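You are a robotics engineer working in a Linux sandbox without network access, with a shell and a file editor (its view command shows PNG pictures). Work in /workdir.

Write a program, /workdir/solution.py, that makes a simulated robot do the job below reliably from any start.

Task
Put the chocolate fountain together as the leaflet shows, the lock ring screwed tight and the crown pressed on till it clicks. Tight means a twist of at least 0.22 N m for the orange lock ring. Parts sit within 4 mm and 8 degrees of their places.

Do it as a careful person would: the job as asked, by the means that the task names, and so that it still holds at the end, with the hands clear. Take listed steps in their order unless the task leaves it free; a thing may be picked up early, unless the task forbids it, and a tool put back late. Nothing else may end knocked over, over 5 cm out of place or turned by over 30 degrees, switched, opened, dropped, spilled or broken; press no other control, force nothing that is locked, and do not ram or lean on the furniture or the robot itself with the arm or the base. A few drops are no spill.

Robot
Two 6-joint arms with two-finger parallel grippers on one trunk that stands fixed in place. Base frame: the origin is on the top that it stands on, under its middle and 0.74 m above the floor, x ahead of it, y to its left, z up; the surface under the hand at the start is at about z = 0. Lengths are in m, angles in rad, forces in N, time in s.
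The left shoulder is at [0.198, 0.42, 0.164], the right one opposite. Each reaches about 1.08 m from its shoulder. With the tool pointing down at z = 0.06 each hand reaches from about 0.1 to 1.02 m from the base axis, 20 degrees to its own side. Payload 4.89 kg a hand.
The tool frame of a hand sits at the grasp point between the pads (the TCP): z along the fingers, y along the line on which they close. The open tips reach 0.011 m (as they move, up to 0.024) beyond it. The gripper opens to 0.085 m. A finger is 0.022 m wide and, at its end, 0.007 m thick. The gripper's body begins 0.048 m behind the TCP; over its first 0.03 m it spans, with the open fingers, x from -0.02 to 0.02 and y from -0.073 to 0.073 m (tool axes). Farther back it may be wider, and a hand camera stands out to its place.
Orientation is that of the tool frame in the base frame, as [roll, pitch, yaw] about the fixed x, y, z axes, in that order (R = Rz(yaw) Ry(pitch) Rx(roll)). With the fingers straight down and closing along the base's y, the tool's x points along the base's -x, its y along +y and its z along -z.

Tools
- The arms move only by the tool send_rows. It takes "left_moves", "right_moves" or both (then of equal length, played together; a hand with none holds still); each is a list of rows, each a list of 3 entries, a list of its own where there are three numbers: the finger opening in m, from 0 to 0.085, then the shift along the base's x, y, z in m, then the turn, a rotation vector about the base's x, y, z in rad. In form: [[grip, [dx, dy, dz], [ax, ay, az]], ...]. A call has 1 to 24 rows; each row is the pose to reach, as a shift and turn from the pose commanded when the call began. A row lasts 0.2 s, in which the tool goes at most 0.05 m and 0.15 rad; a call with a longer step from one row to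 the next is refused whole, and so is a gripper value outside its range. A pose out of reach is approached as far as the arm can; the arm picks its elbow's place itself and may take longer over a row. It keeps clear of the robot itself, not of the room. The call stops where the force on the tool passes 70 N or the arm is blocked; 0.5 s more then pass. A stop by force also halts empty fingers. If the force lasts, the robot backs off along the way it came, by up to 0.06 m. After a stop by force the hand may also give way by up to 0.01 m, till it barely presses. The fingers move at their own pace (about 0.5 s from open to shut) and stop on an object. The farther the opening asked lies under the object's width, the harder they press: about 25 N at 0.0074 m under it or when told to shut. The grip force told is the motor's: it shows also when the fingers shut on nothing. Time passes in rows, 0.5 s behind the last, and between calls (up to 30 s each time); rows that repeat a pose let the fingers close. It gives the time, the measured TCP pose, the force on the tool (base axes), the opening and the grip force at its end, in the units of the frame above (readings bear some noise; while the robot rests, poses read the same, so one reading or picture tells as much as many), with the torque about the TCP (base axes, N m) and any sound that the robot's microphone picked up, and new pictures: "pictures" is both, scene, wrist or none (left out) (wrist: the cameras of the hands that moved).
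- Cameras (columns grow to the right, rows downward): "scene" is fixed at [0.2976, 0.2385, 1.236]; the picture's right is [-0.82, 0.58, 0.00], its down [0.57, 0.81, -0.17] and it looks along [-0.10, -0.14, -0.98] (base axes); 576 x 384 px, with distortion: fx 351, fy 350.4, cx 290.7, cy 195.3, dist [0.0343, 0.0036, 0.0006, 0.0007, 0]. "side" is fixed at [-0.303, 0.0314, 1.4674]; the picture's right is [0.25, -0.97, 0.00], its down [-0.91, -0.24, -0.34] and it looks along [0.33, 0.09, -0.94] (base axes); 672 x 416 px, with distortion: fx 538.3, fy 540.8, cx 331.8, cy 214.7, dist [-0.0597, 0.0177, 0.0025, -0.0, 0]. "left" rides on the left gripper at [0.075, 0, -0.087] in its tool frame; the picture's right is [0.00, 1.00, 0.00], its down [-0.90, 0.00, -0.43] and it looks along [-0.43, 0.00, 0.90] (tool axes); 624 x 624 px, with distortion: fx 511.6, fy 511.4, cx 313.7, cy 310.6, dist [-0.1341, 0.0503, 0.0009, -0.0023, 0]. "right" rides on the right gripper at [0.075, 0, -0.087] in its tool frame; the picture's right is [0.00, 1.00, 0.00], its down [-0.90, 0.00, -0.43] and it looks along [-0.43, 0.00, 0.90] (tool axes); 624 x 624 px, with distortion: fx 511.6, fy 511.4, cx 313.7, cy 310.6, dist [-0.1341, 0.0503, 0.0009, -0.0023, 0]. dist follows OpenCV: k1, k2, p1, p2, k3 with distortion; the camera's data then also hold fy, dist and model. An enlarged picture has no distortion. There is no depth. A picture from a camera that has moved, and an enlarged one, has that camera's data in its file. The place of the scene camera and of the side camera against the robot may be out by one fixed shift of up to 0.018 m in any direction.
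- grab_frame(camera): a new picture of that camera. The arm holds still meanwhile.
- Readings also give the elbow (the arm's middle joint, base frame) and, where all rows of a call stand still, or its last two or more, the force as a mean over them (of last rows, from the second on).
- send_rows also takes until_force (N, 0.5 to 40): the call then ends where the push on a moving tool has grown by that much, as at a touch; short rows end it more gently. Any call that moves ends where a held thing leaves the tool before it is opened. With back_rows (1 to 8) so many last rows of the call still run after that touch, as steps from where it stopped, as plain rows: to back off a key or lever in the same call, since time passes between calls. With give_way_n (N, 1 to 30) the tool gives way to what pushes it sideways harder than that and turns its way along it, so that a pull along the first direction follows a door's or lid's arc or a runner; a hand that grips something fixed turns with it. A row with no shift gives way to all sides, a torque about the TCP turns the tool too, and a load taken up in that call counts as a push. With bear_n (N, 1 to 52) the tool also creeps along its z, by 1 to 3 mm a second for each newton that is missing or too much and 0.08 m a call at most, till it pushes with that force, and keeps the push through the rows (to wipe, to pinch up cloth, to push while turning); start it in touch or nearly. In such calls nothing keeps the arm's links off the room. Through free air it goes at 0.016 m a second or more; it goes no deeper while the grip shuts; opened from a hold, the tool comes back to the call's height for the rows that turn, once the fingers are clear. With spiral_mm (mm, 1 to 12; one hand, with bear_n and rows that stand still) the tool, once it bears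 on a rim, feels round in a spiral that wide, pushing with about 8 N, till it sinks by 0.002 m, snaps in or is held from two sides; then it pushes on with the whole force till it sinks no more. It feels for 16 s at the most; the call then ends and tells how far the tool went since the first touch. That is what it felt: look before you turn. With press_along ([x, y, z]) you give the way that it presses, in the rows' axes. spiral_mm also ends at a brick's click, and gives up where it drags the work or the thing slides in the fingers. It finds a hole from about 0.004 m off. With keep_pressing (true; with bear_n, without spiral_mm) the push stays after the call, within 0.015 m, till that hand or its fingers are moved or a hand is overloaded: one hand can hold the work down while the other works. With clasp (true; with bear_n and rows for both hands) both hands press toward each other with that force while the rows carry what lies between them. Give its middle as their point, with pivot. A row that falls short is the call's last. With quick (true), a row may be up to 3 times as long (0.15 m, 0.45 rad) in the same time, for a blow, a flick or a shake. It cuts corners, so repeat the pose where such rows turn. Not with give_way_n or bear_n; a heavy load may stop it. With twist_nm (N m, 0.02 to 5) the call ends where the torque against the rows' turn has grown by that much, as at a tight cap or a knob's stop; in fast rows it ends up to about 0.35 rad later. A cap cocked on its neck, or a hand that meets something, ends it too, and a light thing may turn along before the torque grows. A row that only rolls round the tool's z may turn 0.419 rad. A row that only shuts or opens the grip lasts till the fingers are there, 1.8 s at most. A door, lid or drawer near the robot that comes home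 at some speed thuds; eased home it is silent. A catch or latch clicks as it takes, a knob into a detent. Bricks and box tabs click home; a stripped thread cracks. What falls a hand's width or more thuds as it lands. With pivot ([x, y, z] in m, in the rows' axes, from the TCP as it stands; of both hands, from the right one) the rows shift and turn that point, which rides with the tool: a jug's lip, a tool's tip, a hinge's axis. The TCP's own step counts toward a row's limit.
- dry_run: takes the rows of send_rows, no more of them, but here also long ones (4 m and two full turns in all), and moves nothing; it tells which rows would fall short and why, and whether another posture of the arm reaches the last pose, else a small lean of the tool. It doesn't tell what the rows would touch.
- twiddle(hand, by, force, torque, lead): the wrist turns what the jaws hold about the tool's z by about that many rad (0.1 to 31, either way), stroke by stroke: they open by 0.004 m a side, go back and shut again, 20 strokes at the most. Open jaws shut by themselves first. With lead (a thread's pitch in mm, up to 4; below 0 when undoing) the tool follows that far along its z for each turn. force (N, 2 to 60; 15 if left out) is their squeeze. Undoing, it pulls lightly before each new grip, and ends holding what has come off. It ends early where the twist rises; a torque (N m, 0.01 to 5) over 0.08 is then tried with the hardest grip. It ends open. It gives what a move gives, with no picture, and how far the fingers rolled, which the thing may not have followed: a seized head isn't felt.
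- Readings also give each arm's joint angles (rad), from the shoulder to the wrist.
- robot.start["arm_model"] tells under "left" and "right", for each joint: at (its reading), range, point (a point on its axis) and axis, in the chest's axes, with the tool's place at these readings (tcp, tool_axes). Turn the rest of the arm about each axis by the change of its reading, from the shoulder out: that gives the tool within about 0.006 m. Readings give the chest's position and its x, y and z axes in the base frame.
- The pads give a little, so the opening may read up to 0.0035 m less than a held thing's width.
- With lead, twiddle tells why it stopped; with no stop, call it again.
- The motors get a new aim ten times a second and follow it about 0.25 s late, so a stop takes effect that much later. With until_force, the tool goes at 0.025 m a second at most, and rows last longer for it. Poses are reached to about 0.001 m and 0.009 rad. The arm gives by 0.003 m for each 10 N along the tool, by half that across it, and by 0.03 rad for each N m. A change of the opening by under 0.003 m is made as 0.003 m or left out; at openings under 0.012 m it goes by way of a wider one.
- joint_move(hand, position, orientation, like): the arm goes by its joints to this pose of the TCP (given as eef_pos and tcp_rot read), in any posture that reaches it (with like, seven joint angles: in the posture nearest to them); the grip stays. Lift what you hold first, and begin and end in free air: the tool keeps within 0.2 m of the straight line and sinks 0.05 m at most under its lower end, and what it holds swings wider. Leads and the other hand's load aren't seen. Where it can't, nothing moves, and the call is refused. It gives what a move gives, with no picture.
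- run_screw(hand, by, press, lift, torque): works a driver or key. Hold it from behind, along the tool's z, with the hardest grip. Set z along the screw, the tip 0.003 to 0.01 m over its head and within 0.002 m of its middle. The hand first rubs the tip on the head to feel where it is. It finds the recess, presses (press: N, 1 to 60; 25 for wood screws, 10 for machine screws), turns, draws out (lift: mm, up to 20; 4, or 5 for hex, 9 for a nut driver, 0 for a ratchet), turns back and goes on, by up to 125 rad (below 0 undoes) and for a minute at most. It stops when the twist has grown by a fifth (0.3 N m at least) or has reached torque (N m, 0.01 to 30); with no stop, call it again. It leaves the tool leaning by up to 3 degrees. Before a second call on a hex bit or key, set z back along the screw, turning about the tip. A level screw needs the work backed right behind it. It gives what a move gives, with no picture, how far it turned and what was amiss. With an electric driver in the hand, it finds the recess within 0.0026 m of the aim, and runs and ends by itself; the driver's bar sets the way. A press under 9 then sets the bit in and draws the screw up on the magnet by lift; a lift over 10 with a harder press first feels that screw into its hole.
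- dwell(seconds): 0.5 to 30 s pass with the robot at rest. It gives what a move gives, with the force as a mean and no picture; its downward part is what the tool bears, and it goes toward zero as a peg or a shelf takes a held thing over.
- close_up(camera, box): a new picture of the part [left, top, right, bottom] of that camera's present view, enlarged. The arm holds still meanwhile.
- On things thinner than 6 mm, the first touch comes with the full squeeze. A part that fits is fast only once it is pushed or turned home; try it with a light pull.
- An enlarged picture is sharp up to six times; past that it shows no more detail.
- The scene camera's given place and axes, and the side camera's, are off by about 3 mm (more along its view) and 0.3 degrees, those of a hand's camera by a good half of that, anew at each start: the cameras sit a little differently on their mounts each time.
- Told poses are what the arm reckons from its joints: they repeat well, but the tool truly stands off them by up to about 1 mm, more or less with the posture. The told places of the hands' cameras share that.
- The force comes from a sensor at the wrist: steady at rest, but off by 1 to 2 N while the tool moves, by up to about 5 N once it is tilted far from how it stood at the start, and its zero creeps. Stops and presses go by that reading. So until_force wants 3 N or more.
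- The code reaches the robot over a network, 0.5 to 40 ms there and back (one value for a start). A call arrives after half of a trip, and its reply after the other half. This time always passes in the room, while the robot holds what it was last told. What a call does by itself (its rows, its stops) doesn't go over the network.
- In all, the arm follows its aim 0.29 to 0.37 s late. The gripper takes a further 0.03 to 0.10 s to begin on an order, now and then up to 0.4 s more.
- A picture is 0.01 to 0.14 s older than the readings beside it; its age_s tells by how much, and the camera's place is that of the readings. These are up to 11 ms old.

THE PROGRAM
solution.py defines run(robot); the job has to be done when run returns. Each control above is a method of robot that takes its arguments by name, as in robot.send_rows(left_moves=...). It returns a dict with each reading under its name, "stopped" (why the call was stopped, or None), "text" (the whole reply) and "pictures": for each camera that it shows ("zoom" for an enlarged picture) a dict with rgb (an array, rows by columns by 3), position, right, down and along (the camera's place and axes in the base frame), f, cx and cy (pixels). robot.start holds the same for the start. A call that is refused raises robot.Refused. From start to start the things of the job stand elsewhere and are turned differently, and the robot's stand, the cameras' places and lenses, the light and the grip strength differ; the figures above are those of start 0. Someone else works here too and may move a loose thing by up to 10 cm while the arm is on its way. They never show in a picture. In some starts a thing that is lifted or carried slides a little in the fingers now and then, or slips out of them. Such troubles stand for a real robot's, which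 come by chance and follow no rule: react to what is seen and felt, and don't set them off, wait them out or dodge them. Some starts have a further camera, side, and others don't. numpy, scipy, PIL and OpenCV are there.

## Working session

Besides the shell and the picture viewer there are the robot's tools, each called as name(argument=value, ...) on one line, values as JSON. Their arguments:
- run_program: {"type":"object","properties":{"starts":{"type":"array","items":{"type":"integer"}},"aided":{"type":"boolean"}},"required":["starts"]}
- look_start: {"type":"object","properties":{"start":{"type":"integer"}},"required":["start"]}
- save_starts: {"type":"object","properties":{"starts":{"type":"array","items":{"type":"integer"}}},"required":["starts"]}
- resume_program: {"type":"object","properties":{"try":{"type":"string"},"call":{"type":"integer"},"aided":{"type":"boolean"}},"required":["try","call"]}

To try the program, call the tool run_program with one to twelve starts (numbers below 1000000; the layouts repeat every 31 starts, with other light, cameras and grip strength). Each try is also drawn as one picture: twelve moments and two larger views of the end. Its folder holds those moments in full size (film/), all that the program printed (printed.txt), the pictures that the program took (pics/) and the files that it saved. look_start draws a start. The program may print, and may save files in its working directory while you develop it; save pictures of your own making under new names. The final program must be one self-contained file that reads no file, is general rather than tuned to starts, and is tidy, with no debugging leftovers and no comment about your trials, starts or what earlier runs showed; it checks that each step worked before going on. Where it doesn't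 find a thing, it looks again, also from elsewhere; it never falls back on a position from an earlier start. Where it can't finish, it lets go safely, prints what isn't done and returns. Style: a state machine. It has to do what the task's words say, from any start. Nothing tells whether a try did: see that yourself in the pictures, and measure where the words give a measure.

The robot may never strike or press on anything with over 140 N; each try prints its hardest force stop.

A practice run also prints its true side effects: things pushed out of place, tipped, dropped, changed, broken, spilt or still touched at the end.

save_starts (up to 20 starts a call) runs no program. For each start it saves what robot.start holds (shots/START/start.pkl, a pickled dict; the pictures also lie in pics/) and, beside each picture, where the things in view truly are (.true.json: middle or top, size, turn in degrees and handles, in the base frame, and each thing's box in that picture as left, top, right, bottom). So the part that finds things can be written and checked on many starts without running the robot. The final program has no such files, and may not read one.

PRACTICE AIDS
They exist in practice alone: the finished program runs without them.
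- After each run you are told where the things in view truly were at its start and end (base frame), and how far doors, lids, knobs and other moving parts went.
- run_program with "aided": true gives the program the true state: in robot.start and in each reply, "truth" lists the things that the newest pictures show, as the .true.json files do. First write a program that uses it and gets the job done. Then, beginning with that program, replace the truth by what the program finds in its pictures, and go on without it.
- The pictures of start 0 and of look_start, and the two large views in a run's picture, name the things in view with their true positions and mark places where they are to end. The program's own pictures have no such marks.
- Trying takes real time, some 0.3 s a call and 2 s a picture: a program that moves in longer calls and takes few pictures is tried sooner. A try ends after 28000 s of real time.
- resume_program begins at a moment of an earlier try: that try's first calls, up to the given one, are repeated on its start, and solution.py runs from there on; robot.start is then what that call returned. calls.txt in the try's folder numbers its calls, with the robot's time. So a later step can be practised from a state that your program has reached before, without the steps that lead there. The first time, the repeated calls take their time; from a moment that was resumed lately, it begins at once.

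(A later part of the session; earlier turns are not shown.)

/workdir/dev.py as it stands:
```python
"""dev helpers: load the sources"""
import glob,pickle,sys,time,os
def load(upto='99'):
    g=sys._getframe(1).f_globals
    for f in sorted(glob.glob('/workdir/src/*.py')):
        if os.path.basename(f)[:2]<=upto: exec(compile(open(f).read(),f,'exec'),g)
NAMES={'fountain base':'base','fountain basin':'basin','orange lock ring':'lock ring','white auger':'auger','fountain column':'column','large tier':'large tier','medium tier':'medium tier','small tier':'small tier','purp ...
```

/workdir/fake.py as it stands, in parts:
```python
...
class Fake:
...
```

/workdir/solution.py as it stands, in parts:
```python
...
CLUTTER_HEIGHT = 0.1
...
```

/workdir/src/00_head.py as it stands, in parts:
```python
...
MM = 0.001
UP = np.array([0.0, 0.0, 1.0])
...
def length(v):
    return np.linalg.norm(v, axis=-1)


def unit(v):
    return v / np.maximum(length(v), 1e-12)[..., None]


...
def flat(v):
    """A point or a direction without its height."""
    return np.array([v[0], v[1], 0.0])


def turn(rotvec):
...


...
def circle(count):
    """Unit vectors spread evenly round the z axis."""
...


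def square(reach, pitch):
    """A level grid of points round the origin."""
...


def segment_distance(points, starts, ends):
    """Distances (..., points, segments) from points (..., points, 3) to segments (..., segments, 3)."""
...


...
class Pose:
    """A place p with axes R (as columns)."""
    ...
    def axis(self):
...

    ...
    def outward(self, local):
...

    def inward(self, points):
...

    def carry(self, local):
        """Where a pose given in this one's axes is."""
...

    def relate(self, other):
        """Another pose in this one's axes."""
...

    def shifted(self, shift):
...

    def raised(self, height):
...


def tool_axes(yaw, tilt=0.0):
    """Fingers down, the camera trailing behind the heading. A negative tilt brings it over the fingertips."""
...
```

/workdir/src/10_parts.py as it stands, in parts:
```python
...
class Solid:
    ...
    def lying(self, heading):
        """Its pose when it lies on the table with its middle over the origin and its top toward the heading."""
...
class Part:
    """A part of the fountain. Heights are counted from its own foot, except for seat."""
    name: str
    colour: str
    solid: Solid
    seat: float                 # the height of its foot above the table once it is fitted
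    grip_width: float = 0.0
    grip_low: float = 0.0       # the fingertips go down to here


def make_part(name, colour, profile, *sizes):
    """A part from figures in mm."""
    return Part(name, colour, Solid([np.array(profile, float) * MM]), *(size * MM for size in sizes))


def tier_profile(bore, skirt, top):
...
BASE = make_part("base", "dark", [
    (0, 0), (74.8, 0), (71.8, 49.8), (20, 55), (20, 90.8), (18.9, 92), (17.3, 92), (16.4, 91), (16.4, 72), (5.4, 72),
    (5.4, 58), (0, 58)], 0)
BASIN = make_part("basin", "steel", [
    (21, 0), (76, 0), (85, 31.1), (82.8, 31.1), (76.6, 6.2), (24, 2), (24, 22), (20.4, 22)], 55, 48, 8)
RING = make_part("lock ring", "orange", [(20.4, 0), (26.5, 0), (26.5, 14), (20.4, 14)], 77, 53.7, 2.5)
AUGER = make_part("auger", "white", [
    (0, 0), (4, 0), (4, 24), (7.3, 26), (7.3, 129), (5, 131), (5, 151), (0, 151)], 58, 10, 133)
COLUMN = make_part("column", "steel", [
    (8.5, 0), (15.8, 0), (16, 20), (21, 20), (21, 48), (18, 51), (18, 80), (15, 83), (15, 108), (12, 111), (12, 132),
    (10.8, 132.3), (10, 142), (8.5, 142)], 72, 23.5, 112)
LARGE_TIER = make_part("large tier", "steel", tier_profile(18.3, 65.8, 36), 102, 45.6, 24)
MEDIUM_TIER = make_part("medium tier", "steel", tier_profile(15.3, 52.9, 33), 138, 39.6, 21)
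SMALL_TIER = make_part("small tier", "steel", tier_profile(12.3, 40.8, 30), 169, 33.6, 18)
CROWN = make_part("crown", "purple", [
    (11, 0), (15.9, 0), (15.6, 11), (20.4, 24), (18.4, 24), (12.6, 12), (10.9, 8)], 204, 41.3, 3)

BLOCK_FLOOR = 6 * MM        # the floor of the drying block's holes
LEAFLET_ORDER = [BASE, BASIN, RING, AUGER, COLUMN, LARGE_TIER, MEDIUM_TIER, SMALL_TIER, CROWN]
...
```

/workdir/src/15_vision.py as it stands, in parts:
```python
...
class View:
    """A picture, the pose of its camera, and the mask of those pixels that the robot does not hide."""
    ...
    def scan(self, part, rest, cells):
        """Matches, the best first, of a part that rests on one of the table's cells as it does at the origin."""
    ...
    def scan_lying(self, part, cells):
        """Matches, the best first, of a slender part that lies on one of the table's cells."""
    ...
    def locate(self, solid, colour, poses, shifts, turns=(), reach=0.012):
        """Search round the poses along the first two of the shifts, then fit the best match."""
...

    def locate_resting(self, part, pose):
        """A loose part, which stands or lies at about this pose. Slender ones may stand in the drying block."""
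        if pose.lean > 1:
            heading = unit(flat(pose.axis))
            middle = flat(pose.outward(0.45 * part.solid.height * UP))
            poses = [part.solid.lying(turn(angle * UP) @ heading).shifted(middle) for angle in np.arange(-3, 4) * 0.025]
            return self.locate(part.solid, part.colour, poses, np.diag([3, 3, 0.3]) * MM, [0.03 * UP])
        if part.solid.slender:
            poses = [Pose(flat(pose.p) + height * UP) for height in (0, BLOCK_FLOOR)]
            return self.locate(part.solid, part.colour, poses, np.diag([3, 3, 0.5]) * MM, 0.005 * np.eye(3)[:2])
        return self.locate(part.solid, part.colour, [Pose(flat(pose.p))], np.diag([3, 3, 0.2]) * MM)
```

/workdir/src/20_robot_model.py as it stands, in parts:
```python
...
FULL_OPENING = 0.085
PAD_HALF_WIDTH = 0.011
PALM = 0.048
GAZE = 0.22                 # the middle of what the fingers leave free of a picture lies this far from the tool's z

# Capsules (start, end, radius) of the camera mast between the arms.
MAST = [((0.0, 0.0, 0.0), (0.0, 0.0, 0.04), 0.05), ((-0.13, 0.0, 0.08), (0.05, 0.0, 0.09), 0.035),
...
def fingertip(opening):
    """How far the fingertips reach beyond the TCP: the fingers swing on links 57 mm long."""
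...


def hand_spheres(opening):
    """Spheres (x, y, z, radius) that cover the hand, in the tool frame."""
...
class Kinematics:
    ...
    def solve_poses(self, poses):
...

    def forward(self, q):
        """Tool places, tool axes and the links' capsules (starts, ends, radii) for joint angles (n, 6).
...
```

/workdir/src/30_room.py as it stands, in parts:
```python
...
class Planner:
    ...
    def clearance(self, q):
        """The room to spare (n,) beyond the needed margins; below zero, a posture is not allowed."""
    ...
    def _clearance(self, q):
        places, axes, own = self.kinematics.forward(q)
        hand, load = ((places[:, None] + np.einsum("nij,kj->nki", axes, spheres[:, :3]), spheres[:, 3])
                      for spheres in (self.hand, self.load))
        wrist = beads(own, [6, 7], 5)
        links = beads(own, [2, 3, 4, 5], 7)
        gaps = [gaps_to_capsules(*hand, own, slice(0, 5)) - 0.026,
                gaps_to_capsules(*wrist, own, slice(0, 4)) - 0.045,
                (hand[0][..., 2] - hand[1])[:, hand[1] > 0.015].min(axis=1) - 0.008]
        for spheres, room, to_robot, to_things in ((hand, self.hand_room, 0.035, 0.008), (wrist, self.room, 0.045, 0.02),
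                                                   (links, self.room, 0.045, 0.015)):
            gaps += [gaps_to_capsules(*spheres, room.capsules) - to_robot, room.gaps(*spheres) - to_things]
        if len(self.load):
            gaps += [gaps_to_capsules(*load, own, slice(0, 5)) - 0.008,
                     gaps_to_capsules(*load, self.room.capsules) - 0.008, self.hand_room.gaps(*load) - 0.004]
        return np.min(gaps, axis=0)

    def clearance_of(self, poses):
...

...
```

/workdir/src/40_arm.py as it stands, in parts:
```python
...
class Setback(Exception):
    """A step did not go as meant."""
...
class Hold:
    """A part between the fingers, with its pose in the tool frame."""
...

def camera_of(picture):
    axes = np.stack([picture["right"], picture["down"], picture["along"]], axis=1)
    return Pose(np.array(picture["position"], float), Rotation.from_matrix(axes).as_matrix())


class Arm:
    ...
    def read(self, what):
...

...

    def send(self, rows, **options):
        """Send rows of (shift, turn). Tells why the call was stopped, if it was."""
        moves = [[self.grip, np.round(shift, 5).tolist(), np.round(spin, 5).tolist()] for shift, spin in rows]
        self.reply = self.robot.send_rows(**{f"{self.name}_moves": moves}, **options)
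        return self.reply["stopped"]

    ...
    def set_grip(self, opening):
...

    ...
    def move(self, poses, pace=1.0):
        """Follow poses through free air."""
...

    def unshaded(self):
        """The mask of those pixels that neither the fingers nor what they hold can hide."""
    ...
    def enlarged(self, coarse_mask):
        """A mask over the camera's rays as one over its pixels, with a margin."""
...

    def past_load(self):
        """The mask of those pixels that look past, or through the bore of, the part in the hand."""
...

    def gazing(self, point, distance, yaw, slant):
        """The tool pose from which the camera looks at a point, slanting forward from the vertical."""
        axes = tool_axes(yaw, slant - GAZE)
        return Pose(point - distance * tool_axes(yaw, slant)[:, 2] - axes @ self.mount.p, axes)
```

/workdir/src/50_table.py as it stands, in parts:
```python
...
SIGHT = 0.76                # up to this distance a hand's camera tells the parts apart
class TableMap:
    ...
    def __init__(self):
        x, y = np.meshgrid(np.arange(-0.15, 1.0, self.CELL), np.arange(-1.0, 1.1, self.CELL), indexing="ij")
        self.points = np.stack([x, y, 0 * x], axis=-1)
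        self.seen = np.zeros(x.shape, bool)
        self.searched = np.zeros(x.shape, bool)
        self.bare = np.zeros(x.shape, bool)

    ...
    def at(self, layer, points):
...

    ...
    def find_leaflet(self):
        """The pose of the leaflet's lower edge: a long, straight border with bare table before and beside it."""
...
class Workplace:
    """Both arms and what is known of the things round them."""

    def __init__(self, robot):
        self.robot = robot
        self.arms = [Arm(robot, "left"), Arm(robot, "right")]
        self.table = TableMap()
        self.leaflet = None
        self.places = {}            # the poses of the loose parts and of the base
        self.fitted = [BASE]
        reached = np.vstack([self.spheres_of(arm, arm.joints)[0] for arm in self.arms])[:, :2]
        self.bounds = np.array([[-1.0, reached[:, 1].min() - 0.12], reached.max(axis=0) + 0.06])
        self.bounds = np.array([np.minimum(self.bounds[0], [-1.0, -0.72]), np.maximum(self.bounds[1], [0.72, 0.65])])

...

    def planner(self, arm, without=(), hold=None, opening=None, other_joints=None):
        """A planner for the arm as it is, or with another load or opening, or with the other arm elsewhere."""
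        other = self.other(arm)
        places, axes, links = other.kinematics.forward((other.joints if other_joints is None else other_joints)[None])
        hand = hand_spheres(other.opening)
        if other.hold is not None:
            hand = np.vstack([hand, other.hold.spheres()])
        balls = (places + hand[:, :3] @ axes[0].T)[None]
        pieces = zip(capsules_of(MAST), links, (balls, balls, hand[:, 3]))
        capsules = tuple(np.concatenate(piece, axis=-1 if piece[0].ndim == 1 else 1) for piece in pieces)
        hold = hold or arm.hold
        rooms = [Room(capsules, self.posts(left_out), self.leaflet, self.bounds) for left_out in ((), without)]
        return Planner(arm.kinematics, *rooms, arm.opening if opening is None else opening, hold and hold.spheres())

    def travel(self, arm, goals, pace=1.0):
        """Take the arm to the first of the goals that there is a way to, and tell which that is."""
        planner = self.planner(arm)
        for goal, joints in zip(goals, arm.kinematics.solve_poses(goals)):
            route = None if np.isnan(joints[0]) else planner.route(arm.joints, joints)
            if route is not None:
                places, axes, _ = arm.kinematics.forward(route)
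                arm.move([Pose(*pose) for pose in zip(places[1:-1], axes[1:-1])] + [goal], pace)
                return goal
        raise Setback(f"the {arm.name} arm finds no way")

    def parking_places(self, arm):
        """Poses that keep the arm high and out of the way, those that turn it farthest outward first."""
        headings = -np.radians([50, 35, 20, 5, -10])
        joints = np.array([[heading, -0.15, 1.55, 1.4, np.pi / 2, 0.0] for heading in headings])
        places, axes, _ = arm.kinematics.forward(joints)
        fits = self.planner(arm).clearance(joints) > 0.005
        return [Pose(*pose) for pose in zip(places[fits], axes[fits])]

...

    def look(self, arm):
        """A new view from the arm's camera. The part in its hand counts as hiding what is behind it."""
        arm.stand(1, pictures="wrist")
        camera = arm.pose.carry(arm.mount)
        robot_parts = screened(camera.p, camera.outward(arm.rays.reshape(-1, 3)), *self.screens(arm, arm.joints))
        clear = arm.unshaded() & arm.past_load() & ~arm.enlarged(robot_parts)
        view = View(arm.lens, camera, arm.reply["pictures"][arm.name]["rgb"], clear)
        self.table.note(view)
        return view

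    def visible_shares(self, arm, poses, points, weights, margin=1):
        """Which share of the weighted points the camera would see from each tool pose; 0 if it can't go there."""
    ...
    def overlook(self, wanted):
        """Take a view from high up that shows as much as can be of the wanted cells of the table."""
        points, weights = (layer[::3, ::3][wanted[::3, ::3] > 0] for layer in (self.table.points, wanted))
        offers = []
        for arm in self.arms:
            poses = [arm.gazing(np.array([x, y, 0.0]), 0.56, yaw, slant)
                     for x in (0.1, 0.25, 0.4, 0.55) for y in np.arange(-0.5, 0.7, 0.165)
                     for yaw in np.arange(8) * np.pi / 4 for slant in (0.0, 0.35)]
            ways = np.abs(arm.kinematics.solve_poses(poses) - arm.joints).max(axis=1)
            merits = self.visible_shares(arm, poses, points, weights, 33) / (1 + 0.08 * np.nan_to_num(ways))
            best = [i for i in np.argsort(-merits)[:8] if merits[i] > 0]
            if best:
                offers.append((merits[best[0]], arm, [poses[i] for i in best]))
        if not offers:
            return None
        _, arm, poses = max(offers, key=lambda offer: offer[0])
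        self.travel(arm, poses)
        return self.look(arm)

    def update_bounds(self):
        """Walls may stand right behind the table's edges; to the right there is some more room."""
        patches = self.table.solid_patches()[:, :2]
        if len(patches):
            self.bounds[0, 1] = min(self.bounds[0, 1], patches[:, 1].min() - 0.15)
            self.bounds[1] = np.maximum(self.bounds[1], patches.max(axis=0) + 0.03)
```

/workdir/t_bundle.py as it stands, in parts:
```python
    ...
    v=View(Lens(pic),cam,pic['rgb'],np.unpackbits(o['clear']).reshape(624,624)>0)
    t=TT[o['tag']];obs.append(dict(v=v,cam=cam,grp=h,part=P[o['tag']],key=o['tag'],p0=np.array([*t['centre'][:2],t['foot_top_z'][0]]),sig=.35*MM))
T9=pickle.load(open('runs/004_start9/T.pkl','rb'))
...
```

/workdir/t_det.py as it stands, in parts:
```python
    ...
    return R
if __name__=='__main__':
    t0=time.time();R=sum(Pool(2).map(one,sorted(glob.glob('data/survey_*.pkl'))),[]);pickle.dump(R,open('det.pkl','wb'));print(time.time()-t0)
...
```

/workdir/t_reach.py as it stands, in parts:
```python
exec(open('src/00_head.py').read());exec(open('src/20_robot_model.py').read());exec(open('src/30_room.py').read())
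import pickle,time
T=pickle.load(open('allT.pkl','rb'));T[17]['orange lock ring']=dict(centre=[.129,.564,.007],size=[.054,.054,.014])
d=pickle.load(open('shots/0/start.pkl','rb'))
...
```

View /workdir/m.png

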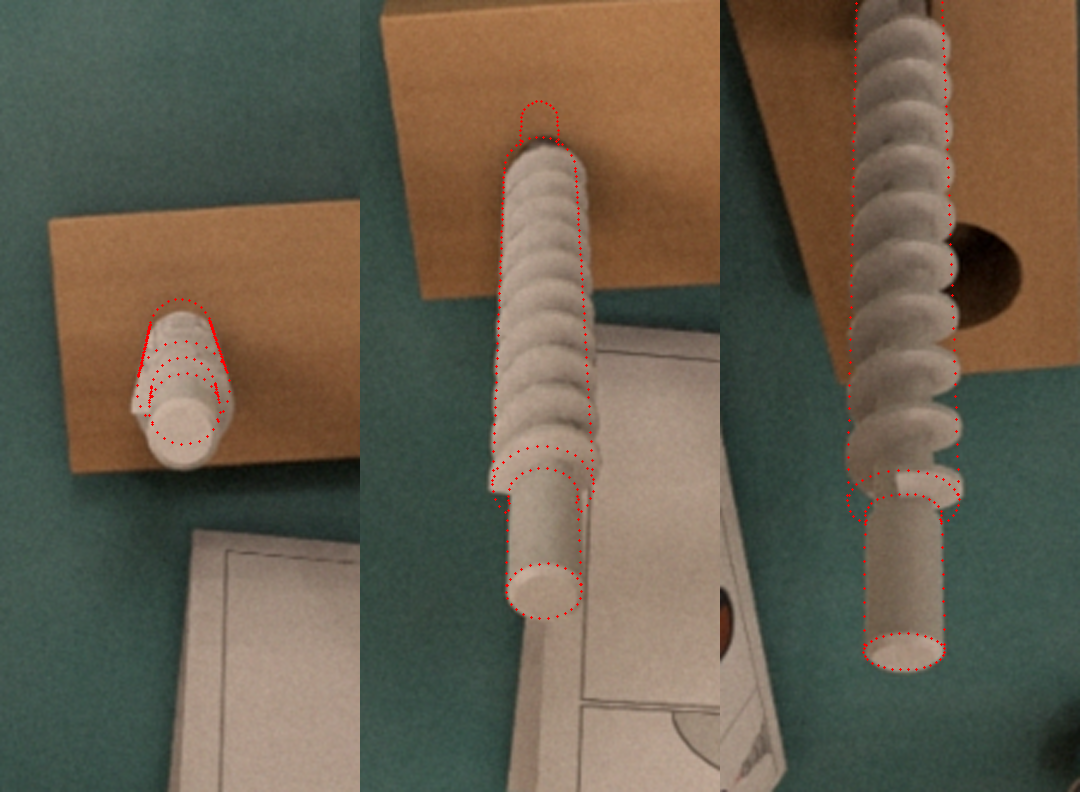

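```bash
cd /workdir && python3 - <<'E'
def sub(f,a,b,cnt=1):
    s=open(f).read(); assert s.count(a)>=1,(f,a); open(f,'w').write(s.replace(a,b) if cnt==0 else s.replace(a,b,cnt))
sub('src/10_parts.py','(4, 24), (7.3, 26), (7.3, 129), (5, 131)','(4, 24), (7.8, 26), (7.8, 126), (5, 129)')
sub('src/10_parts.py','''    grip_low: float = 0.0       # the fingertips go down to here
''','''    grip_low: float = 0.0       # the fingertips go down to here
    mouth: float = 0.0          # the height of its foot above the table when it first meets the fountain

    @property
    def floors(self):
        """The heights at which it can stand when loose."""
        return {"auger": [BLOCK_FLOOR], "column": [0.0, BLOCK_FLOOR]}.get(self.name, [0.0])
''')
sub('src/10_parts.py','55, 48, 8)','55, 48, 8, 92)')
sub('src/10_parts.py','77, 53.7, 2.5)','77, 53.7, 2.5, 92)')
sub('src/10_parts.py','58, 10, 133)','58, 10, 133, 92)')
sub('src/10_parts.py','72, 23.5, 112)','72, 23.5, 112, 209)')
sub('src/10_parts.py','102, 45.6, 24)','102, 45.6, 24, 214)')
sub('src/10_parts.py','138, 39.6, 21)','138, 39.6, 21, 214)')
sub('src/10_parts.py','169, 33.6, 18)','169, 33.6, 18, 214)')
sub('src/10_parts.py','204, 41.3, 3)','204, 41.3, 3, 214)')
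sub('src/15_vision.py','''        if part.solid.slender:
            poses = [Pose(flat(pose.p) + height * UP) for height in (0, BLOCK_FLOOR)]
            return self.locate(part.solid, part.colour, poses, np.diag([3, 3, 0.5]) * MM, 0.005 * np.eye(3)[:2])
        return self.locate(part.solid, part.colour, [Pose(flat(pose.p))], np.diag([3, 3, 0.2]) * MM)
''','''        poses = [Pose(flat(pose.p) + floor * UP) for floor in part.floors]
        return self.locate(part.solid, part.colour, poses, np.diag([3, 3, 0.2]) * MM,
                           0.005 * np.eye(3)[:2] if part.solid.slender else ())
''')
sub('src/15_vision.py','''which stands or lies at about this pose. Slender ones may stand in the drying block."""''','''which stands or lies at about this pose."""''')
sub('src/40_arm.py','''    def gazing(self''','''    def view(self, clear):
        """The picture of the last reply."""
        return View(self.lens, self.pose.carry(self.mount), self.reply["pictures"][self.name]["rgb"], clear)

    def gazing(self''')
sub('src/50_table.py','''        clear = arm.unshaded() & arm.past_load() & ~arm.enlarged(robot_parts)
        view = View(arm.lens, camera, arm.reply["pictures"][arm.name]["rgb"], clear)
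''','''        view = arm.view(arm.unshaded() & arm.past_load() & ~arm.enlarged(robot_parts))
''')
E
cat > src/55_search.py <<'E'


# ------------------------------------------------------------------------------------------- finding the parts

FOUND = 0.85                # the least merit of a match that is taken for real from close by


class Search:
    """Looks over the table with both hands' cameras for the parts whose places are not known."""

    LIKELY, SURE = 0.7, 1.12
    VIEWS = 10

    def __init__(self, shop):
        self.shop = shop
        self.offers = []        # (part, match) for what the views have shown so far
        self.ruled_out = []

    @property
    def missing(self):
        shop = self.shop
        return [part for part in LEAFLET_ORDER if part not in shop.places and part not in shop.fitted[1:]]

    def run(self, interest, views):
        """Take at least so many views of the interesting cells, and go on till nothing is missing."""
        table = self.shop.table
        table.searched[:] = False
        for count in range(1, self.VIEWS + 1):
            view = self.shop.overlook(interest * np.where(table.searched, 0.02, 1.0))
            self.shop.update_bounds()
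            self.collect(view)
            if count >= views:
                self.shop.leaflet = self.shop.leaflet or table.find_leaflet()
                self.settle()
                if not self.missing:
                    return
        raise Setback("can't find the " + ", ".join(part.name for part in self.missing))

    def collect(self, view):
        table = self.shop.table
        cells = table.points[(length(table.points - view.camera.p) < SIGHT) & (table.work_area > 0)]
        for part in self.missing:
            matches = [match for floor in part.floors for match in view.scan(part, Pose(floor * UP), cells)[:3]]
            if part.solid.slender:
                matches += view.scan_lying(part, cells)[:2]
            self.offers += [(part, view.locate_resting(part, match.pose)) for match in matches]

    def settle(self):
        """Take the best offers first. A doubtful one is checked from close by."""
        places = self.shop.places
        self.offers.sort(key=lambda offer: -offer[1].merit)
        while self.offers and self.offers[0][1].merit > self.LIKELY:
            part, match = self.offers.pop(0)
            middle = middle_of(part, match.pose)
            taken = any(length(flat(middle - middle_of(other, pose))) < other.solid.radius + 0.5 * part.solid.radius
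                        for other, pose in places.items())
            if part in places or taken or any(part is p and length(middle - m) < 0.008 for p, m in self.ruled_out):
                continue
            if match.merit < self.SURE:
                match = self.check(part, match.pose)
            if match.merit > FOUND:
                places[part] = match.pose
            else:
                self.ruled_out.append((part, middle))

    def check(self, part, pose):
        """Match a part anew in a slanting view from close by."""
        middle = middle_of(part, pose)
        points = middle + (part.solid.radius + 0.01) * circle(8)
        offers = []
        for arm in self.shop.arms:
            poses = [arm.gazing(middle, distance, yaw, slant) for yaw in np.arange(12) * np.pi / 6
                     for distance, slant in ((0.33, 0.45), (0.36, 0.25), (0.44, 0.4))]
            poses = [tool for tool in poses if tool.p[2] > CLUTTER_HEIGHT + 0.04]
            shares = self.shop.visible_shares(arm, poses, points, np.ones(len(points)))
            offers += [(share - length(tool.p - middle) - 0.05 * arm.way_to(tool), arm, tool)
                       for share, tool in zip(shares, poses) if share > 0.5]
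        return self.shop.look_from_best(offers).locate_resting(part, pose)


def middle_of(part, pose):
    return pose.outward(0.45 * part.solid.height * UP)
E
cat > src/60_grips.py <<'E'


# ---------------------------------------------------------------------------------------------- choosing grips

HOVER = 0.085               # a part is measured from this far above its grip
GAP = 0.012                 # the open fingers leave this much room on each side of a part
YAWS = np.arange(24) * np.pi / 12
SPIRE_TOP, SPIRE_RADIUS = 0.214, 0.012

# The outline (x, z) of the hand's underside between the fingers, in the tool frame.
UNDERSIDE = np.array([(-0.055, -0.082), (-0.02, -0.078), (-0.02, -0.048), (0.02, -0.048), (0.02, -0.078), (0.098, -0.078)])


@dataclass
class Grip:
    """A way to hold a part: the tool's pose in the part's own axes, free to be turned about the part's axis."""
    part: Part
    tool: Pose
    width: float
    cost: float

    @staticmethod
    def tilted(part, tilt, width, low, inset=0.0):
        """The pads' lower corner reaches down to low. The part's axis crosses the tips' edge close to that corner."""
        axes, side, tip = tool_axes(0.0, tilt), np.copysign(1.0, tilt), fingertip(width)
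        inset = max(inset, min(PAD_HALF_WIDTH, 2.5 * MM / max(abs(np.sin(tilt)), 0.01)))
        corner, crossing = (axes @ [side * (PAD_HALF_WIDTH - along), 0, tip] for along in (0, inset))
        grip = Grip(part, Pose(np.array([-crossing[0], 0, low - corner[2]]), axes), width, 0.0)
        grip.cost = 2 * (tilt - (0.1 if part.solid.slender else -0.15)) ** 2 + 80 * grip.hold.shortfall()
        return grip

    @property
    def hold(self):
        return Hold(self.part, self.tool.relate(Pose(np.zeros(3))))

    @property
    def opening(self):
        return min(self.width + 2 * GAP, FULL_OPENING)

    def tool_poses(self, place):
        """The tool poses of this grip on the part at a place. The fingers close level and come from above."""
        if place.lean < 1:
            return [Pose(place.p, turn(yaw * UP)).carry(self.tool) for yaw in YAWS]
        across = unit(np.cross(UP, place.axis))
        poses = [Pose(place.p, np.column_stack([np.cross(y, place.axis), y, place.axis])).carry(self.tool)
                 for y in (across, -across)]
        return [pose for pose in poses if pose.axis[2] < 0]


def grips_for(part, place):
    if place.lean < 1:
        return [Grip.tilted(part, tilt, part.grip_width, part.grip_low)
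                for tilt in np.radians([-42, -37, -28, -18, -9, 0, 9, 20, 30, 38])]
    tilts = np.radians([38, 45, 52])
    if part is COLUMN:
        return [Grip.tilted(part, tilt, 0.0355, 0.052) for tilt in tilts]
    return [Grip.tilted(part, tilt, part.grip_width, part.grip_low, 2 * PAD_HALF_WIDTH - 0.0055 / np.cos(tilt))
            for tilt in tilts]


@dataclass
class Plan:
    """Which arm takes a part with which grip, and where it takes it."""
    arm: Arm
    grip: Grip
    tool: Pose                  # the tool's pose when it takes the part
    spot: np.ndarray = None     # a place on the table, if the part can't go to the fountain in one move


class Chooser:
    """Finds the plan that brings a part to the fountain with the most room to spare."""

    def __init__(self, shop, part):
        self.shop, self.part = shop, part

    def cramp(self, planner, poses, rises):
        """For each tool pose a cost for the lack of room there and straight above; infinite if it won't do."""
        spare = np.min([planner.clearance_of([pose.raised(rise) for pose in poses]) for rise in rises], axis=0)
        return np.where(spare > 0, np.clip(1 - spare / 0.025, 0, 1) ** 2, np.inf)

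    def clutter(self, grip, poses, place):
        """A cost for bringing the hand low over things that are none of the fountain's parts."""
        hand = hand_spheres(grip.opening)
        centres = np.array([pose.outward(hand[:, :3]) for pose in poses])
        strange = ~self.shop.table.at(self.shop.table.bare, centres)
        for part, pose in {**self.shop.places, self.part: place}.items():
            reach = segment_distance(centres * [1, 1, 0], flat(pose.p)[None], flat(pose.outward(part.solid.height * UP))[None])
            strange &= reach[..., 0] > part.solid.radius + 0.015
        return (strange * np.clip(0.11 - centres[..., 2] + hand[:, 3], 0, None)).sum(axis=1) * 8

    def take_costs(self, arm, grip, place):
        poses = grip.tool_poses(place)
        planner = self.shop.planner(arm, [self.part, BASE] if place.p[2] > 0.03 else [self.part], opening=grip.opening,
                                    other_parked=True)
        return poses, self.cramp(planner, poses, (0, HOVER / 2, HOVER)) + self.clutter(grip, poses, place)

    def put_costs(self, arm, hold, spot=None):
        """Tool poses that hold the part upright on the fountain, or on a spot of the table, and their costs."""
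        part = hold.part
        foot = spot if spot is not None else flat(self.shop.places[BASE].p) + (part.seat + hold.shortfall()) * UP
        poses = [hold.tool_for(foot, yaw) for yaw in YAWS]
        rise = max(part.mouth + 0.02 - foot[2], HOVER) if spot is None else HOVER
        planner = self.shop.planner(arm, [part, BASE] if spot is None else [part], hold, part.grip_width + 2 * GAP, True)
        return poses, self.cramp(planner, poses, (0, rise / 2, rise))

    def options(self, place, spot=None):
        """(cost, plan, tool pose at the goal) for all ways from a place to the fountain or a spot, the best first."""
        options = []
        for arm in self.shop.arms:
            for grip in grips_for(self.part, place):
                takes, take_costs = self.take_costs(arm, grip, place)
                if np.isinf(take_costs).all():
                    continue
                puts, put_costs = self.put_costs(arm, grip.hold, spot)
                before, after = (np.nan_to_num(arm.kinematics.solve_poses(poses)) for poses in (takes, puts))
                costs = take_costs[:, None] + put_costs + 0.06 * np.abs(before[:, None] - after).sum(axis=2)
                costs += 0.03 * np.abs(before - arm.joints).sum(axis=1)[:, None] + grip.cost + 0.2 * (not arm.calibrated)
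                options += [(row.min(), Plan(arm, grip, take, spot), puts[row.argmin()])
                            for take, row in zip(takes, costs) if row.min() < np.inf]
        return sorted(options, key=lambda option: option[0])

    def first_with_routes(self, options):
        """The best of the options for which the arm has a way to the part and on to the goal."""
        for _, plan, put in options[:6] + options[6::max(len(options) // 12, 1)]:
            arm, grip = plan.arm, plan.grip
            above = put.raised(HOVER if plan.spot is not None else self.part.mouth + 0.02 - put.carry(grip.hold.pose).p[2])
            over_part, over_goal = arm.kinematics.solve_poses([plan.tool.raised(HOVER), above])
            there = self.shop.planner(arm, opening=grip.opening, other_parked=True)
            onward = self.shop.planner(arm, [self.part], grip.hold, grip.width, True)
            if there.route(arm.joints, over_part) is not None and onward.route(over_part, over_goal) is not None:
                return plan
        return None

    def free_spots(self):
        """Bare places on the table with room round them, the most central first."""
        table, radius = self.shop.table, self.part.solid.radius
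        spots = table.points[::5, ::5][table.work_area[::5, ::5] > 0.5]
        spots = spots[table.at(table.bare, spots[:, None] + (radius + 0.015) * square(1, 0.4)).all(axis=1)]
        posts = self.shop.posts([self.part])
        room = (length(spots[:, None, :2] - posts[:, :2]) - posts[:, 2]).min(axis=1) - radius
        order = np.argsort(length(spots - [0.35, 0.05, 0]) - 2 * np.minimum(room, 0.08))
        return spots[order][room[order] > 0.025]

    def choose(self):
        place = self.shop.places[self.part]
        plan = self.first_with_routes(self.options(place))
        for spot in self.free_spots()[:30] if plan is None and self.part is not AUGER else ():
            if self.first_with_routes(self.options(Pose(spot))):
                plan = self.first_with_routes(self.options(place, spot))
                if plan is not None:
                    break
        if plan is None:
            raise Setback(f"no arm can bring the {self.part.name} to the fountain")
        return plan
E
python3 - <<'E'
def sub(f,a,b,cnt=1):
    s=open(f).read(); assert s.count(a)>=1,(f,a); open(f,'w').write(s.replace(a,b) if cnt==0 else s.replace(a,b,cnt))
import os; os.chdir('/workdir')
sub('src/60_grips.py','''SPIRE_TOP, SPIRE_RADIUS = 0.214, 0.012

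# The outline (x, z) of the hand's underside between the fingers, in the tool frame.
UNDERSIDE = np.array([(-0.055, -0.082), (-0.02, -0.078), (-0.02, -0.048), (0.02, -0.048), (0.02, -0.078), (0.098, -0.078)])
''','')
sub('src/20_robot_model.py','PALM = 0.048\n','')
sub('src/20_robot_model.py','''# Capsules (start, end, radius) of the camera mast''','''# The outline (x, z) of the hand's underside between the fingers, in the tool frame.
UNDERSIDE = np.array([(-0.055, -0.082), (-0.02, -0.078), (-0.02, -0.048), (0.02, -0.048), (0.02, -0.078), (0.098, -0.078)])

# Capsules (start, end, radius) of the camera mast''')
sub('src/40_arm.py','''

def camera_of(''','''
    def tool_for(self, foot, yaw):
        """The tool pose, with this heading, that holds the part upright with its foot at a point."""
        tool = self.pose.relate(Pose(np.zeros(3)))
        return Pose(foot, turn((yaw - np.arctan2(-tool.R[0, 1], tool.R[1, 1])) * UP)).carry(tool)

    def shortfall(self):
        """How far above its seat a tier has to be let go, lest the hand meet the top of the column."""
        if self.part.mouth < COLUMN.seat + COLUMN.solid.height - MM:
            return 0.0
        outline = np.concatenate(np.linspace(UNDERSIDE[:-1], UNDERSIDE[1:], 30))
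        points = self.pose.inward(np.insert(outline, 1, 0.0, axis=1))
        lowest = points[length(points[:, :2]) < 0.016, 2].min(initial=1.0)
        return max(self.part.mouth + 3 * MM - lowest - self.part.seat, 0.0)


def camera_of(''')
sub('src/40_arm.py','''    def send(self, rows''','''    def way_to(self, pose):
        """How far the joint that turns most has to turn to reach the pose."""
        return np.abs(self.kinematics.solve_poses([pose]) - self.joints).max()

    def send(self, rows''')
sub('src/50_table.py','''        self.seen = np.zeros(x.shape, bool)
''','''        self.work_area = (1.0 * ((x > 0) & (x < 0.62) & (y > -0.55) & (y < 0.72))
                          + 0.25 * ((x > -0.08) & (x < 0.8) & (y > -0.65) & (y < 0.85)))
        self.seen = np.zeros(x.shape, bool)
''')
sub('src/50_table.py','''    def planner(self, arm, without=(), hold=None, opening=None, other_joints=None):
        """A planner for the arm as it is, or with another load or opening, or with the other arm elsewhere."""
        other = self.other(arm)
        places, axes, links = other.kinematics.forward((other.joints if other_joints is None else other_joints)[None])
''','''    def planner(self, arm, without=(), hold=None, opening=None, other_parked=False):
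        """A planner for the arm as it is, or with another load or opening, or with the other arm parked."""
        other = self.other(arm)
        places, axes, links = other.kinematics.forward((self.berths[other] if other_parked else other.joints)[None])
''')
s=open('src/50_table.py').read()
a=s.index('    def parking_places'); b=s.index('    def look(self, arm)')
s=s[:a]+'''    def choose_berths(self):
        """For each arm a posture that it can reach and that keeps it high and turned outward, out of the way."""
        for arm in self.arms:
            planner = self.planner(arm)
            postures = np.array([[heading, -0.15, 1.55, 1.4, np.pi / 2, 0.0] for heading in np.radians(self.BERTH_HEADINGS)])
            reachable = (joints for joints in postures[planner.clearance(postures) > 0.005]
                         if planner.route(arm.joints, joints) is not None)
            self.berths[arm] = next(reachable, arm.joints)

    def park(self, arm):
        if np.abs(self.berths[arm] - arm.joints).max() > 0.05:
            places, axes, _ = arm.kinematics.forward(self.berths[arm][None])
            self.travel(arm, [Pose(places[0], axes[0])])

'''+s[b:]
a=s.index('        offers = []\n        for arm in self.arms:'); b=s.index('    def update_bounds')
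s=s[:a]+'''        offers = []
        for arm in self.arms:
            poses = [arm.gazing(np.array([x, y, 0.0]), 0.56, yaw, slant)
                     for x in (0.1, 0.25, 0.4, 0.55) for y in np.arange(-0.5, 0.7, 0.165)
                     for yaw in np.arange(8) * np.pi / 4 for slant in (0.0, 0.35)]
            shares = self.visible_shares(arm, poses, points, weights, 33)
            offers += [(share / (1 + 0.08 * arm.way_to(pose)), arm, pose) for share, pose in zip(shares, poses) if share > 0]
        return self.look_from_best(offers)

    def look_from_best(self, offers):
        """Take a view from the best of the offered (merit, arm, tool pose) that there is a way to."""
        for _, arm, pose in sorted(offers, key=lambda offer: -offer[0])[:12]:
            path = self.path(arm, pose)
            if path:
                arm.move(path)
                return self.look(arm)
        raise Setback("no camera gets to where it is needed")

'''+s[b:]
a=s.index('    def travel(self'); b=s.index('    def choose_berths')
s=s[:a]+'''    def path(self, arm, goal):
        """Tool poses that lead the arm to the goal, or None."""
        joints = arm.kinematics.solve_poses([goal])[0]
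        route = None if np.isnan(joints[0]) else self.planner(arm).route(arm.joints, joints)
        if route is None:
            return None
        places, axes, _ = arm.kinematics.forward(route)
        return [Pose(*pose) for pose in zip(places[1:-1], axes[1:-1])] + [goal]

    def travel(self, arm, goals):
        """Take the arm to the first of the goals that there is a way to, and tell which that is."""
        for goal in goals:
            path = self.path(arm, goal)
            if path:
                arm.move(path)
                return goal
        raise Setback(f"the {arm.name} arm finds no way")

'''+s[b:]
s=s.replace('''    """Both arms and what is known of the things round them."""
''','''    """Both arms and what is known of the things round them."""

    BERTH_HEADINGS = (-50, -35, -20, -5, 10, 30, 50)
''').replace('''        self.fitted = [BASE]
''','''        self.fitted = [BASE]
        self.berths = {}
''')
open('src/50_table.py','w').write(s)
E
cat > t_plan.py <<'E'
"""plans for every part of every layout, from the truth"""
from dev import *;load('60')
import fake
from multiprocessing import Pool
P={p.name:p for p in LEAFLET_ORDER}
A=pickle.load(open('allT.pkl','rb'))
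def shop_for(k):
    T=A[k];f=fake.Fake(k,Kinematics);w=Workplace(f);w.table.bare[:]=True
    for n,t in T.items():
        if n in NAMES:
            p=P[NAMES[n]];c=np.array([*t['centre'][:2],0])
            w.places[p]=Pose(c+t['foot_top_z'][0]*UP) if not t['tilt'] else p.solid.lying(np.array([.44,-.9,0])).shifted(c)
    if k==17:w.places[RING]=Pose(np.array([.129,.564,0]))
    l=T['leaflet'];R=turn(np.radians(l['yaw']+90)*UP);w.leaflet=Pose(np.array([*l['centre'][:2],0])-R@[.0965,0,0],R)
    w.bounds=np.array([[-1,-.8],[.78,.8]])
    return w
def one(k):
    w=shop_for(k);line=f'{k:2d}';t0=time.time()
    for a in w.arms+w.arms[:1]: w.choose_berths();w.park(a)
    for part in LEAFLET_ORDER[1:]:
      for rep in range(2):
        w.choose_berths();c=Chooser(w,part)
        try: plan=c.choose()
        except Setback as e: line+=f' | {part.name[:3]} NONE';break
        a=plan.arm;a.calibrated=True;w.park(w.other(a));a.set_grip(plan.grip.opening);w.travel(a,[plan.tool.raised(HOVER)]);del w.places[part];a.hold=plan.grip.hold
        cost=c.take_costs(a,plan.grip,plan.tool.carry(a.hold.pose))[1].min()
        poses,costs=c.put_costs(a,a.hold,plan.spot);o=np.argsort(costs);up=HOVER if plan.spot is not None else part.mouth+.02-poses[0].carry(a.hold.pose).p[2]
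        a.set_grip(plan.grip.width);w.travel(a,[poses[i].raised(up) for i in o if costs[i]<9]);a.hold=None
        tilt=np.degrees(np.arctan2(plan.grip.tool.axis[0],-plan.grip.tool.axis[2]))
        line+=f' | {part.name[:3]} {a.name[0]}{tilt:+3.0f} {cost:.1f}/{costs.min():.1f}'+('' if plan.spot is None else f' via {plan.spot[:2].round(2)}')
        if plan.spot is None:break
        w.places[part]=Pose(plan.spot)
      w.places.pop(part,None);w.fitted.append(part)
    print(line,f'{time.time()-t0:.0f}s',flush=True)
def safe(k):
    try: one(k)
    except Exception as e:
        import traceback;print(k,'EXC',traceback.format_exc()[-500:])
if __name__=='__main__':
    Pool(2).map(safe,[int(a) for a in sys.argv[1:]] or range(31),1)
E
export OMP_NUM_THREADS=1 OPENBLAS_NUM_THREADS=1; time python3 t_plan.py 0 29
```

```text
 0 | bas l-18 0.0/0.0 | loc l-28 0.1/0.0 | aug l +9 0.0/0.0 | col l+20 0.0/0.0 | lar l-37 0.0/0.0 | med l -9 0.0/0.0 | sma r-18 0.0/0.0 | cro l -9 0.0/0.0 7s
29 | bas l -9 0.0/0.0 | loc l-42 0.2/0.0 | aug l +9 0.0/0.0 | col l +9 0.0/0.0 | lar l-37 0.0/0.0 | med l -9 0.0/0.0 | sma r-28 0.0/0.0 | cro l+30 0.8/0.0 27s
real	0m27.566s
user	0m33.675s
sys	0m0.803s
```

```bash
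cd /workdir && export OMP_NUM_THREADS=1 OPENBLAS_NUM_THREADS=1; time python3 t_plan.py | sort -n | sed 's/ 0.0\/0.0//g'
```

```text
 0 | bas l-18 | loc l-28 0.1/0.0 | aug l +9 | col l+20 | lar l-37 | med l -9 | sma r-18 | cro l -9 8s
 1 | bas l -9 | loc l-18 0.1/0.0 | aug l +9 | col r +0 | lar r-37 | med r -9 | sma r-37 0.1/0.0 | cro l-18 0.1/0.0 8s
 2 | bas l-18 | loc l -9 | aug l +9 | col l +9 | lar l-37 | med l -9 | sma r-18 | cro l -9 8s
 3 | bas l-18 | loc l -9 | aug l +9 | col l+20 | lar l-42 0.3/0.0 | med r -9 | sma r-28 | cro r -9 8s
 4 | bas l -9 | loc l-18 | aug l +9 | col l +9 | lar l-37 0.2/0.0 | med l -9 | sma r-18 | cro r -9 8s
 5 | bas l-18 | loc l -9 | aug l +9 | col l +9 | lar l-37 | med l -9 | sma r-28 | cro r -9 8s
 6 | bas l -9 | loc l-18 0.1/0.0 | aug l +9 | col l +9 | lar l-37 | med l -9 | sma r-18 | cro r -9 8s
 7 | bas l -9 | loc l-28 | aug l +9 | col l +9 | lar r-37 | med r -9 | sma r-37 0.2/0.0 | cro l -9 8s
 8 | bas l -9 | loc l-37 0.2/0.0 | aug l +0 | col l +9 | lar l-37 | med l -9 | sma l-28 0.9/0.0 | cro l -9 8s
 9 | bas l-18 | loc l -9 | aug l +9 | col l +9 | lar l-37 | med l -9 | sma r -9 | cro r -9 8s
10 | bas l -9 | loc l-18 0.2/0.0 | aug l +9 | col l +9 | lar l-37 | med l -9 | sma r -9 | cro l -9 8s
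11 | bas l -9 | loc l-37 | aug l +9 | col l +9 | lar l-37 | med l -9 | sma r-18 | cro l -9 8s
12 | bas l -9 | loc l-28 | aug l +9 | col l +9 | lar l-37 | med l -9 | sma r -9 | cro l-18 8s
13 | bas l-18 0.1/0.0 | loc l-28 | aug l +9 | col l +9 | lar l-37 | med l -9 | sma r-18 0.2/0.0 | cro r -9 8s
14 | bas l -9 | loc l -9 | aug l +9 | col l +9 | lar l-37 | med l -9 | sma r -9 | cro l -9 8s
15 | bas l -9 | loc l -9 | aug l +9 | col l +9 | lar l-37 | med l -9 | sma r -9 | cro r -9 8s
16 | bas r -9 | loc l -9 | aug l +9 | col l +9 | lar r-37 | med r-18 | sma r -9 | cro r -9 8s
17 | bas l -9 | loc l-28 | aug l +9 | col l +9 | lar l-37 | med l -9 | sma l -9 | cro l -9 8s
18 | bas l -9 | loc l -9 0.2/0.0 | aug l +9 | col NONE | lar l-37 | med r -9 | sma r-18 | cro l-28 32s
19 | bas l -9 | loc l-28 0.2/0.0 | aug l +9 | col l +9 | lar l-37 | med l -9 | sma r-28 | cro l-28 0.1/0.0 8s
20 | bas l -9 | loc l -9 | aug l +9 | col l +9 | lar l-37 | med l -9 | sma r-18 | cro r -9 8s
21 | bas l -9 | loc l -9 | aug l +9 | col l +9 | lar l-37 | med l -9 | sma r -9 | cro r -9 8s
22 | bas l -9 | loc l -9 | aug l +9 | col l +9 | lar l-37 | med l -9 | sma r -9 | cro l -9 0.1/0.0 8s
23 | bas l-18 | loc l-28 | aug l +9 | col l +9 | lar l-37 0.1/0.0 | med l -9 | sma r -9 | cro r -9 8s
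24 | bas l -9 | loc l -9 | aug l +9 | col l +9 | lar l-37 | med l-18 | sma r-28 | cro l-18 0.1/0.0 8s
25 | bas l -9 | loc l-18 | aug l +9 | col l +9 | lar l-37 | med l -9 | sma r-28 | cro l -9 8s
26 | bas l -9 | loc l-37 0.8/0.0 | aug l +9 | col l +9 | lar l-37 0.2/0.0 | med l -9 | sma r -9 | cro r -9 8s
27 | bas l-18 0.2/0.0 | loc l-37 0.2/0.0 | aug l +9 | col l +9 | lar l-37 | med l -9 | sma r-18 | cro l -9 7s
28 | bas l-18 | loc l -9 0.1/0.0 | aug l +9 | col l +9 | lar l-37 | med l -9 | sma r -9 | cro r -9 8s
29 | bas l -9 | loc l-42 0.2/0.0 | aug l +9 | col l +9 | lar l-37 | med l -9 | sma r-28 | cro l+30 0.8/0.0 28s
30 | bas l -9 | loc l -9 | aug l +9 | col l +9 | lar l-37 | med l -9 | sma l -9 | cro l -9 8s
real	2m34.109s
user	4m42.867s
sys	0m1.049s
```

```bash
cd /workdir && python3 - <<'E'
def sub(f,a,b,cnt=1):
    s=open(f).read(); assert s.count(a)>=1,(f,a); open(f,'w').write(s.replace(a,b) if cnt==0 else s.replace(a,b,cnt))
s=open('src/60_grips.py').read()
a=s.index('    @staticmethod\n    def tilted'); b=s.index('    @property\n    def hold')
s=s[:a]+'''    @staticmethod
    def standing(part, tilt):
        """The pads' lower corner goes as low as it may. The part's axis crosses the tips' edge near that corner."""
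        axes, side, tip = tool_axes(0.0, tilt), np.copysign(1.0, tilt), fingertip(part.grip_width)
        inset = min(PAD_HALF_WIDTH, 2.5 * MM / max(abs(np.sin(tilt)), 0.01))
        corner, crossing = (axes @ [side * (PAD_HALF_WIDTH - along), 0, tip] for along in (0, inset))
        grip = Grip(part, Pose(np.array([-crossing[0], 0, part.grip_low - corner[2]]), axes), part.grip_width)
        grip.cost = 2 * (tilt - (0.1 if part.solid.slender else -0.15)) ** 2 + 80 * grip.hold.shortfall()
        return grip

    @staticmethod
    def lying(part, tilt, width, middle):
        """The pads go down to just above the table, and touch the part round the height middle of its axis."""
        axes, side = tool_axes(0.0, tilt), np.copysign(1.0, tilt)
        pad = (square(1, 0.05)[:, [0, 2, 1]] * [PAD_HALF_WIDTH, 0, 0.018] + (fingertip(width) - 0.018) * UP) @ axes.T
        depth = part.solid.lying(np.eye(3)[0]).outward(middle * UP)[2] - 2.5 * MM
        across = side * (depth - (side * pad[:, 0]).max())
        touching = pad[np.abs(pad[:, 0] + across) < MM]
        return Grip(part, Pose(np.array([across, 0, middle - touching[:, 2].mean()]), axes), width, (abs(tilt) - 0.9) ** 2)

'''+s[b:]
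a=s.index('def grips_for'); b=s.index('@dataclass\nclass Plan')
s=s[:a]+'''def grips_for(part, place):
    if place.lean < 1:
        return [Grip.standing(part, tilt) for tilt in np.radians([-42, -37, -28, -18, -9, 0, 9, 20, 30, 38])]
    width, middle = (0.0355, 0.073) if part is COLUMN else (part.grip_width, 0.141)
    return [Grip.lying(part, tilt, width, middle) for tilt in np.radians([-80, -70, -60, -52, 38, 45, 52, 60])]


'''+s[b:]
s=s.replace("    cost: float\n","    cost: float = 0.0\n")
s=s.replace('''        plan = self.first_with_routes(self.options(place))
''','''        stand_up_first = self.part is COLUMN and place.lean > 1
        plan = None if stand_up_first else self.first_with_routes(self.options(place))
''')
open('src/60_grips.py','w').write(s)
sub('src/30_room.py','''                (hand[0][..., 2] - hand[1])[:, hand[1] > 0.015].min(axis=1) - 0.008]''','''                (hand[0][..., 2] - hand[1])[:, hand[1] > 0.015].min(axis=1) - 0.008,
                (wrist[0][..., 2] - wrist[1]).min(axis=1) - 0.045]''')
E
export OMP_NUM_THREADS=1 OPENBLAS_NUM_THREADS=1; time python3 t_plan.py 18; python3 - <<'E'
from dev import *;load('60')
import t_plan as t
w=t.shop_for(18)
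for a in w.arms+w.arms[:1]: w.choose_berths();w.park(a)
c=t.Chooser(w,t.COLUMN);pl=w.places[t.COLUMN]
for a in w.arms:
  for g in t.grips_for(t.COLUMN,pl):
    poses,cost=c.take_costs(a,g,pl);P=w.planner(a,[t.COLUMN],opening=g.opening,other_parked=True)
    print(a.name,round(np.degrees(np.arctan2(g.tool.axis[0],-g.tool.axis[2]))),g.tool.p.round(3),poses[0].p.round(3),cost,P.clearance_of(poses).round(3),a.kinematics.solve_poses(poses).round(2))
E
```

```text
18 | bas l -9 0.0/0.0 | loc l -9 0.2/0.0 | aug l +9 0.0/0.0 | col NONE | lar l-37 0.0/0.0 | med r -9 0.0/0.0 | sma r-18 0.0/0.0 | cro l-28 0.0/0.0 35s
left -80 [0.008 0.    0.074] [ 0.548 -0.395  0.026] [inf] [-1.] [[nan nan nan nan nan nan]]
left -70 [0.009 0.    0.076] [ 0.549 -0.397  0.027] [inf] [-1.] [[nan nan nan nan nan nan]]
left -60 [0.009 0.    0.078] [ 0.55  -0.398  0.027] [inf] [-1.] [[nan nan nan nan nan nan]]
left -52 [0.008 0.    0.079] [ 0.55  -0.399  0.026] [inf] [-1.] [[nan nan nan nan nan nan]]
left 38 [-0.006  0.     0.08 ] [ 0.55  -0.4    0.024] [inf] [-1.] [[nan nan nan nan nan nan]]
left 45 [-0.007  0.     0.08 ] [ 0.551 -0.4    0.025] [inf] [-1.] [[nan nan nan nan nan nan]]
left 52 [-0.008  0.     0.079] [ 0.55  -0.399  0.026] [inf] [-1.] [[nan nan nan nan nan nan]]
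left 60 [-0.009  0.     0.078] [ 0.55  -0.398  0.027] [inf] [-1.] [[nan nan nan nan nan nan]]
right -80 [0.008 0.    0.074] [ 0.548 -0.395  0.026] [inf] [-0.011] [[-0.33  0.32  2.07  2.2   1.38 -2.37]]
right -70 [0.009 0.    0.076] [ 0.549 -0.397  0.027] [inf] [-0.013] [[-0.38  0.37  2.    2.03  1.28 -2.46]]
right -60 [0.009 0.    0.078] [ 0.55  -0.398  0.027] [inf] [-0.015] [[-0.43  0.44  1.92  1.85  1.19 -2.55]]
right -52 [0.008 0.    0.079] [ 0.55  -0.399  0.026] [inf] [-0.017] [[-0.46  0.5   1.85  1.71  1.14 -2.63]]
right 38 [-0.006  0.     0.08 ] [ 0.55  -0.4    0.024] [inf] [-0.02] [[-0.5   0.62  1.73  1.45  1.06  0.37]]
right 45 [-0.007  0.     0.08 ] [ 0.551 -0.4    0.025] [inf] [-0.018] [[-0.48  0.56  1.79  1.58  1.1   0.44]]
right 52 [-0.008  0.     0.079] [ 0.55  -0.399  0.026] [inf] [-0.017] [[-0.46  0.5   1.85  1.71  1.14  0.51]]
right 60 [-0.009  0.     0.078] [ 0.55  -0.398  0.027] [inf] [-0.015] [[-0.43  0.44  1.92  1.85  1.19  0.59]]
real	0m35.804s
user	0m34.539s
sys	0m0.190s
```

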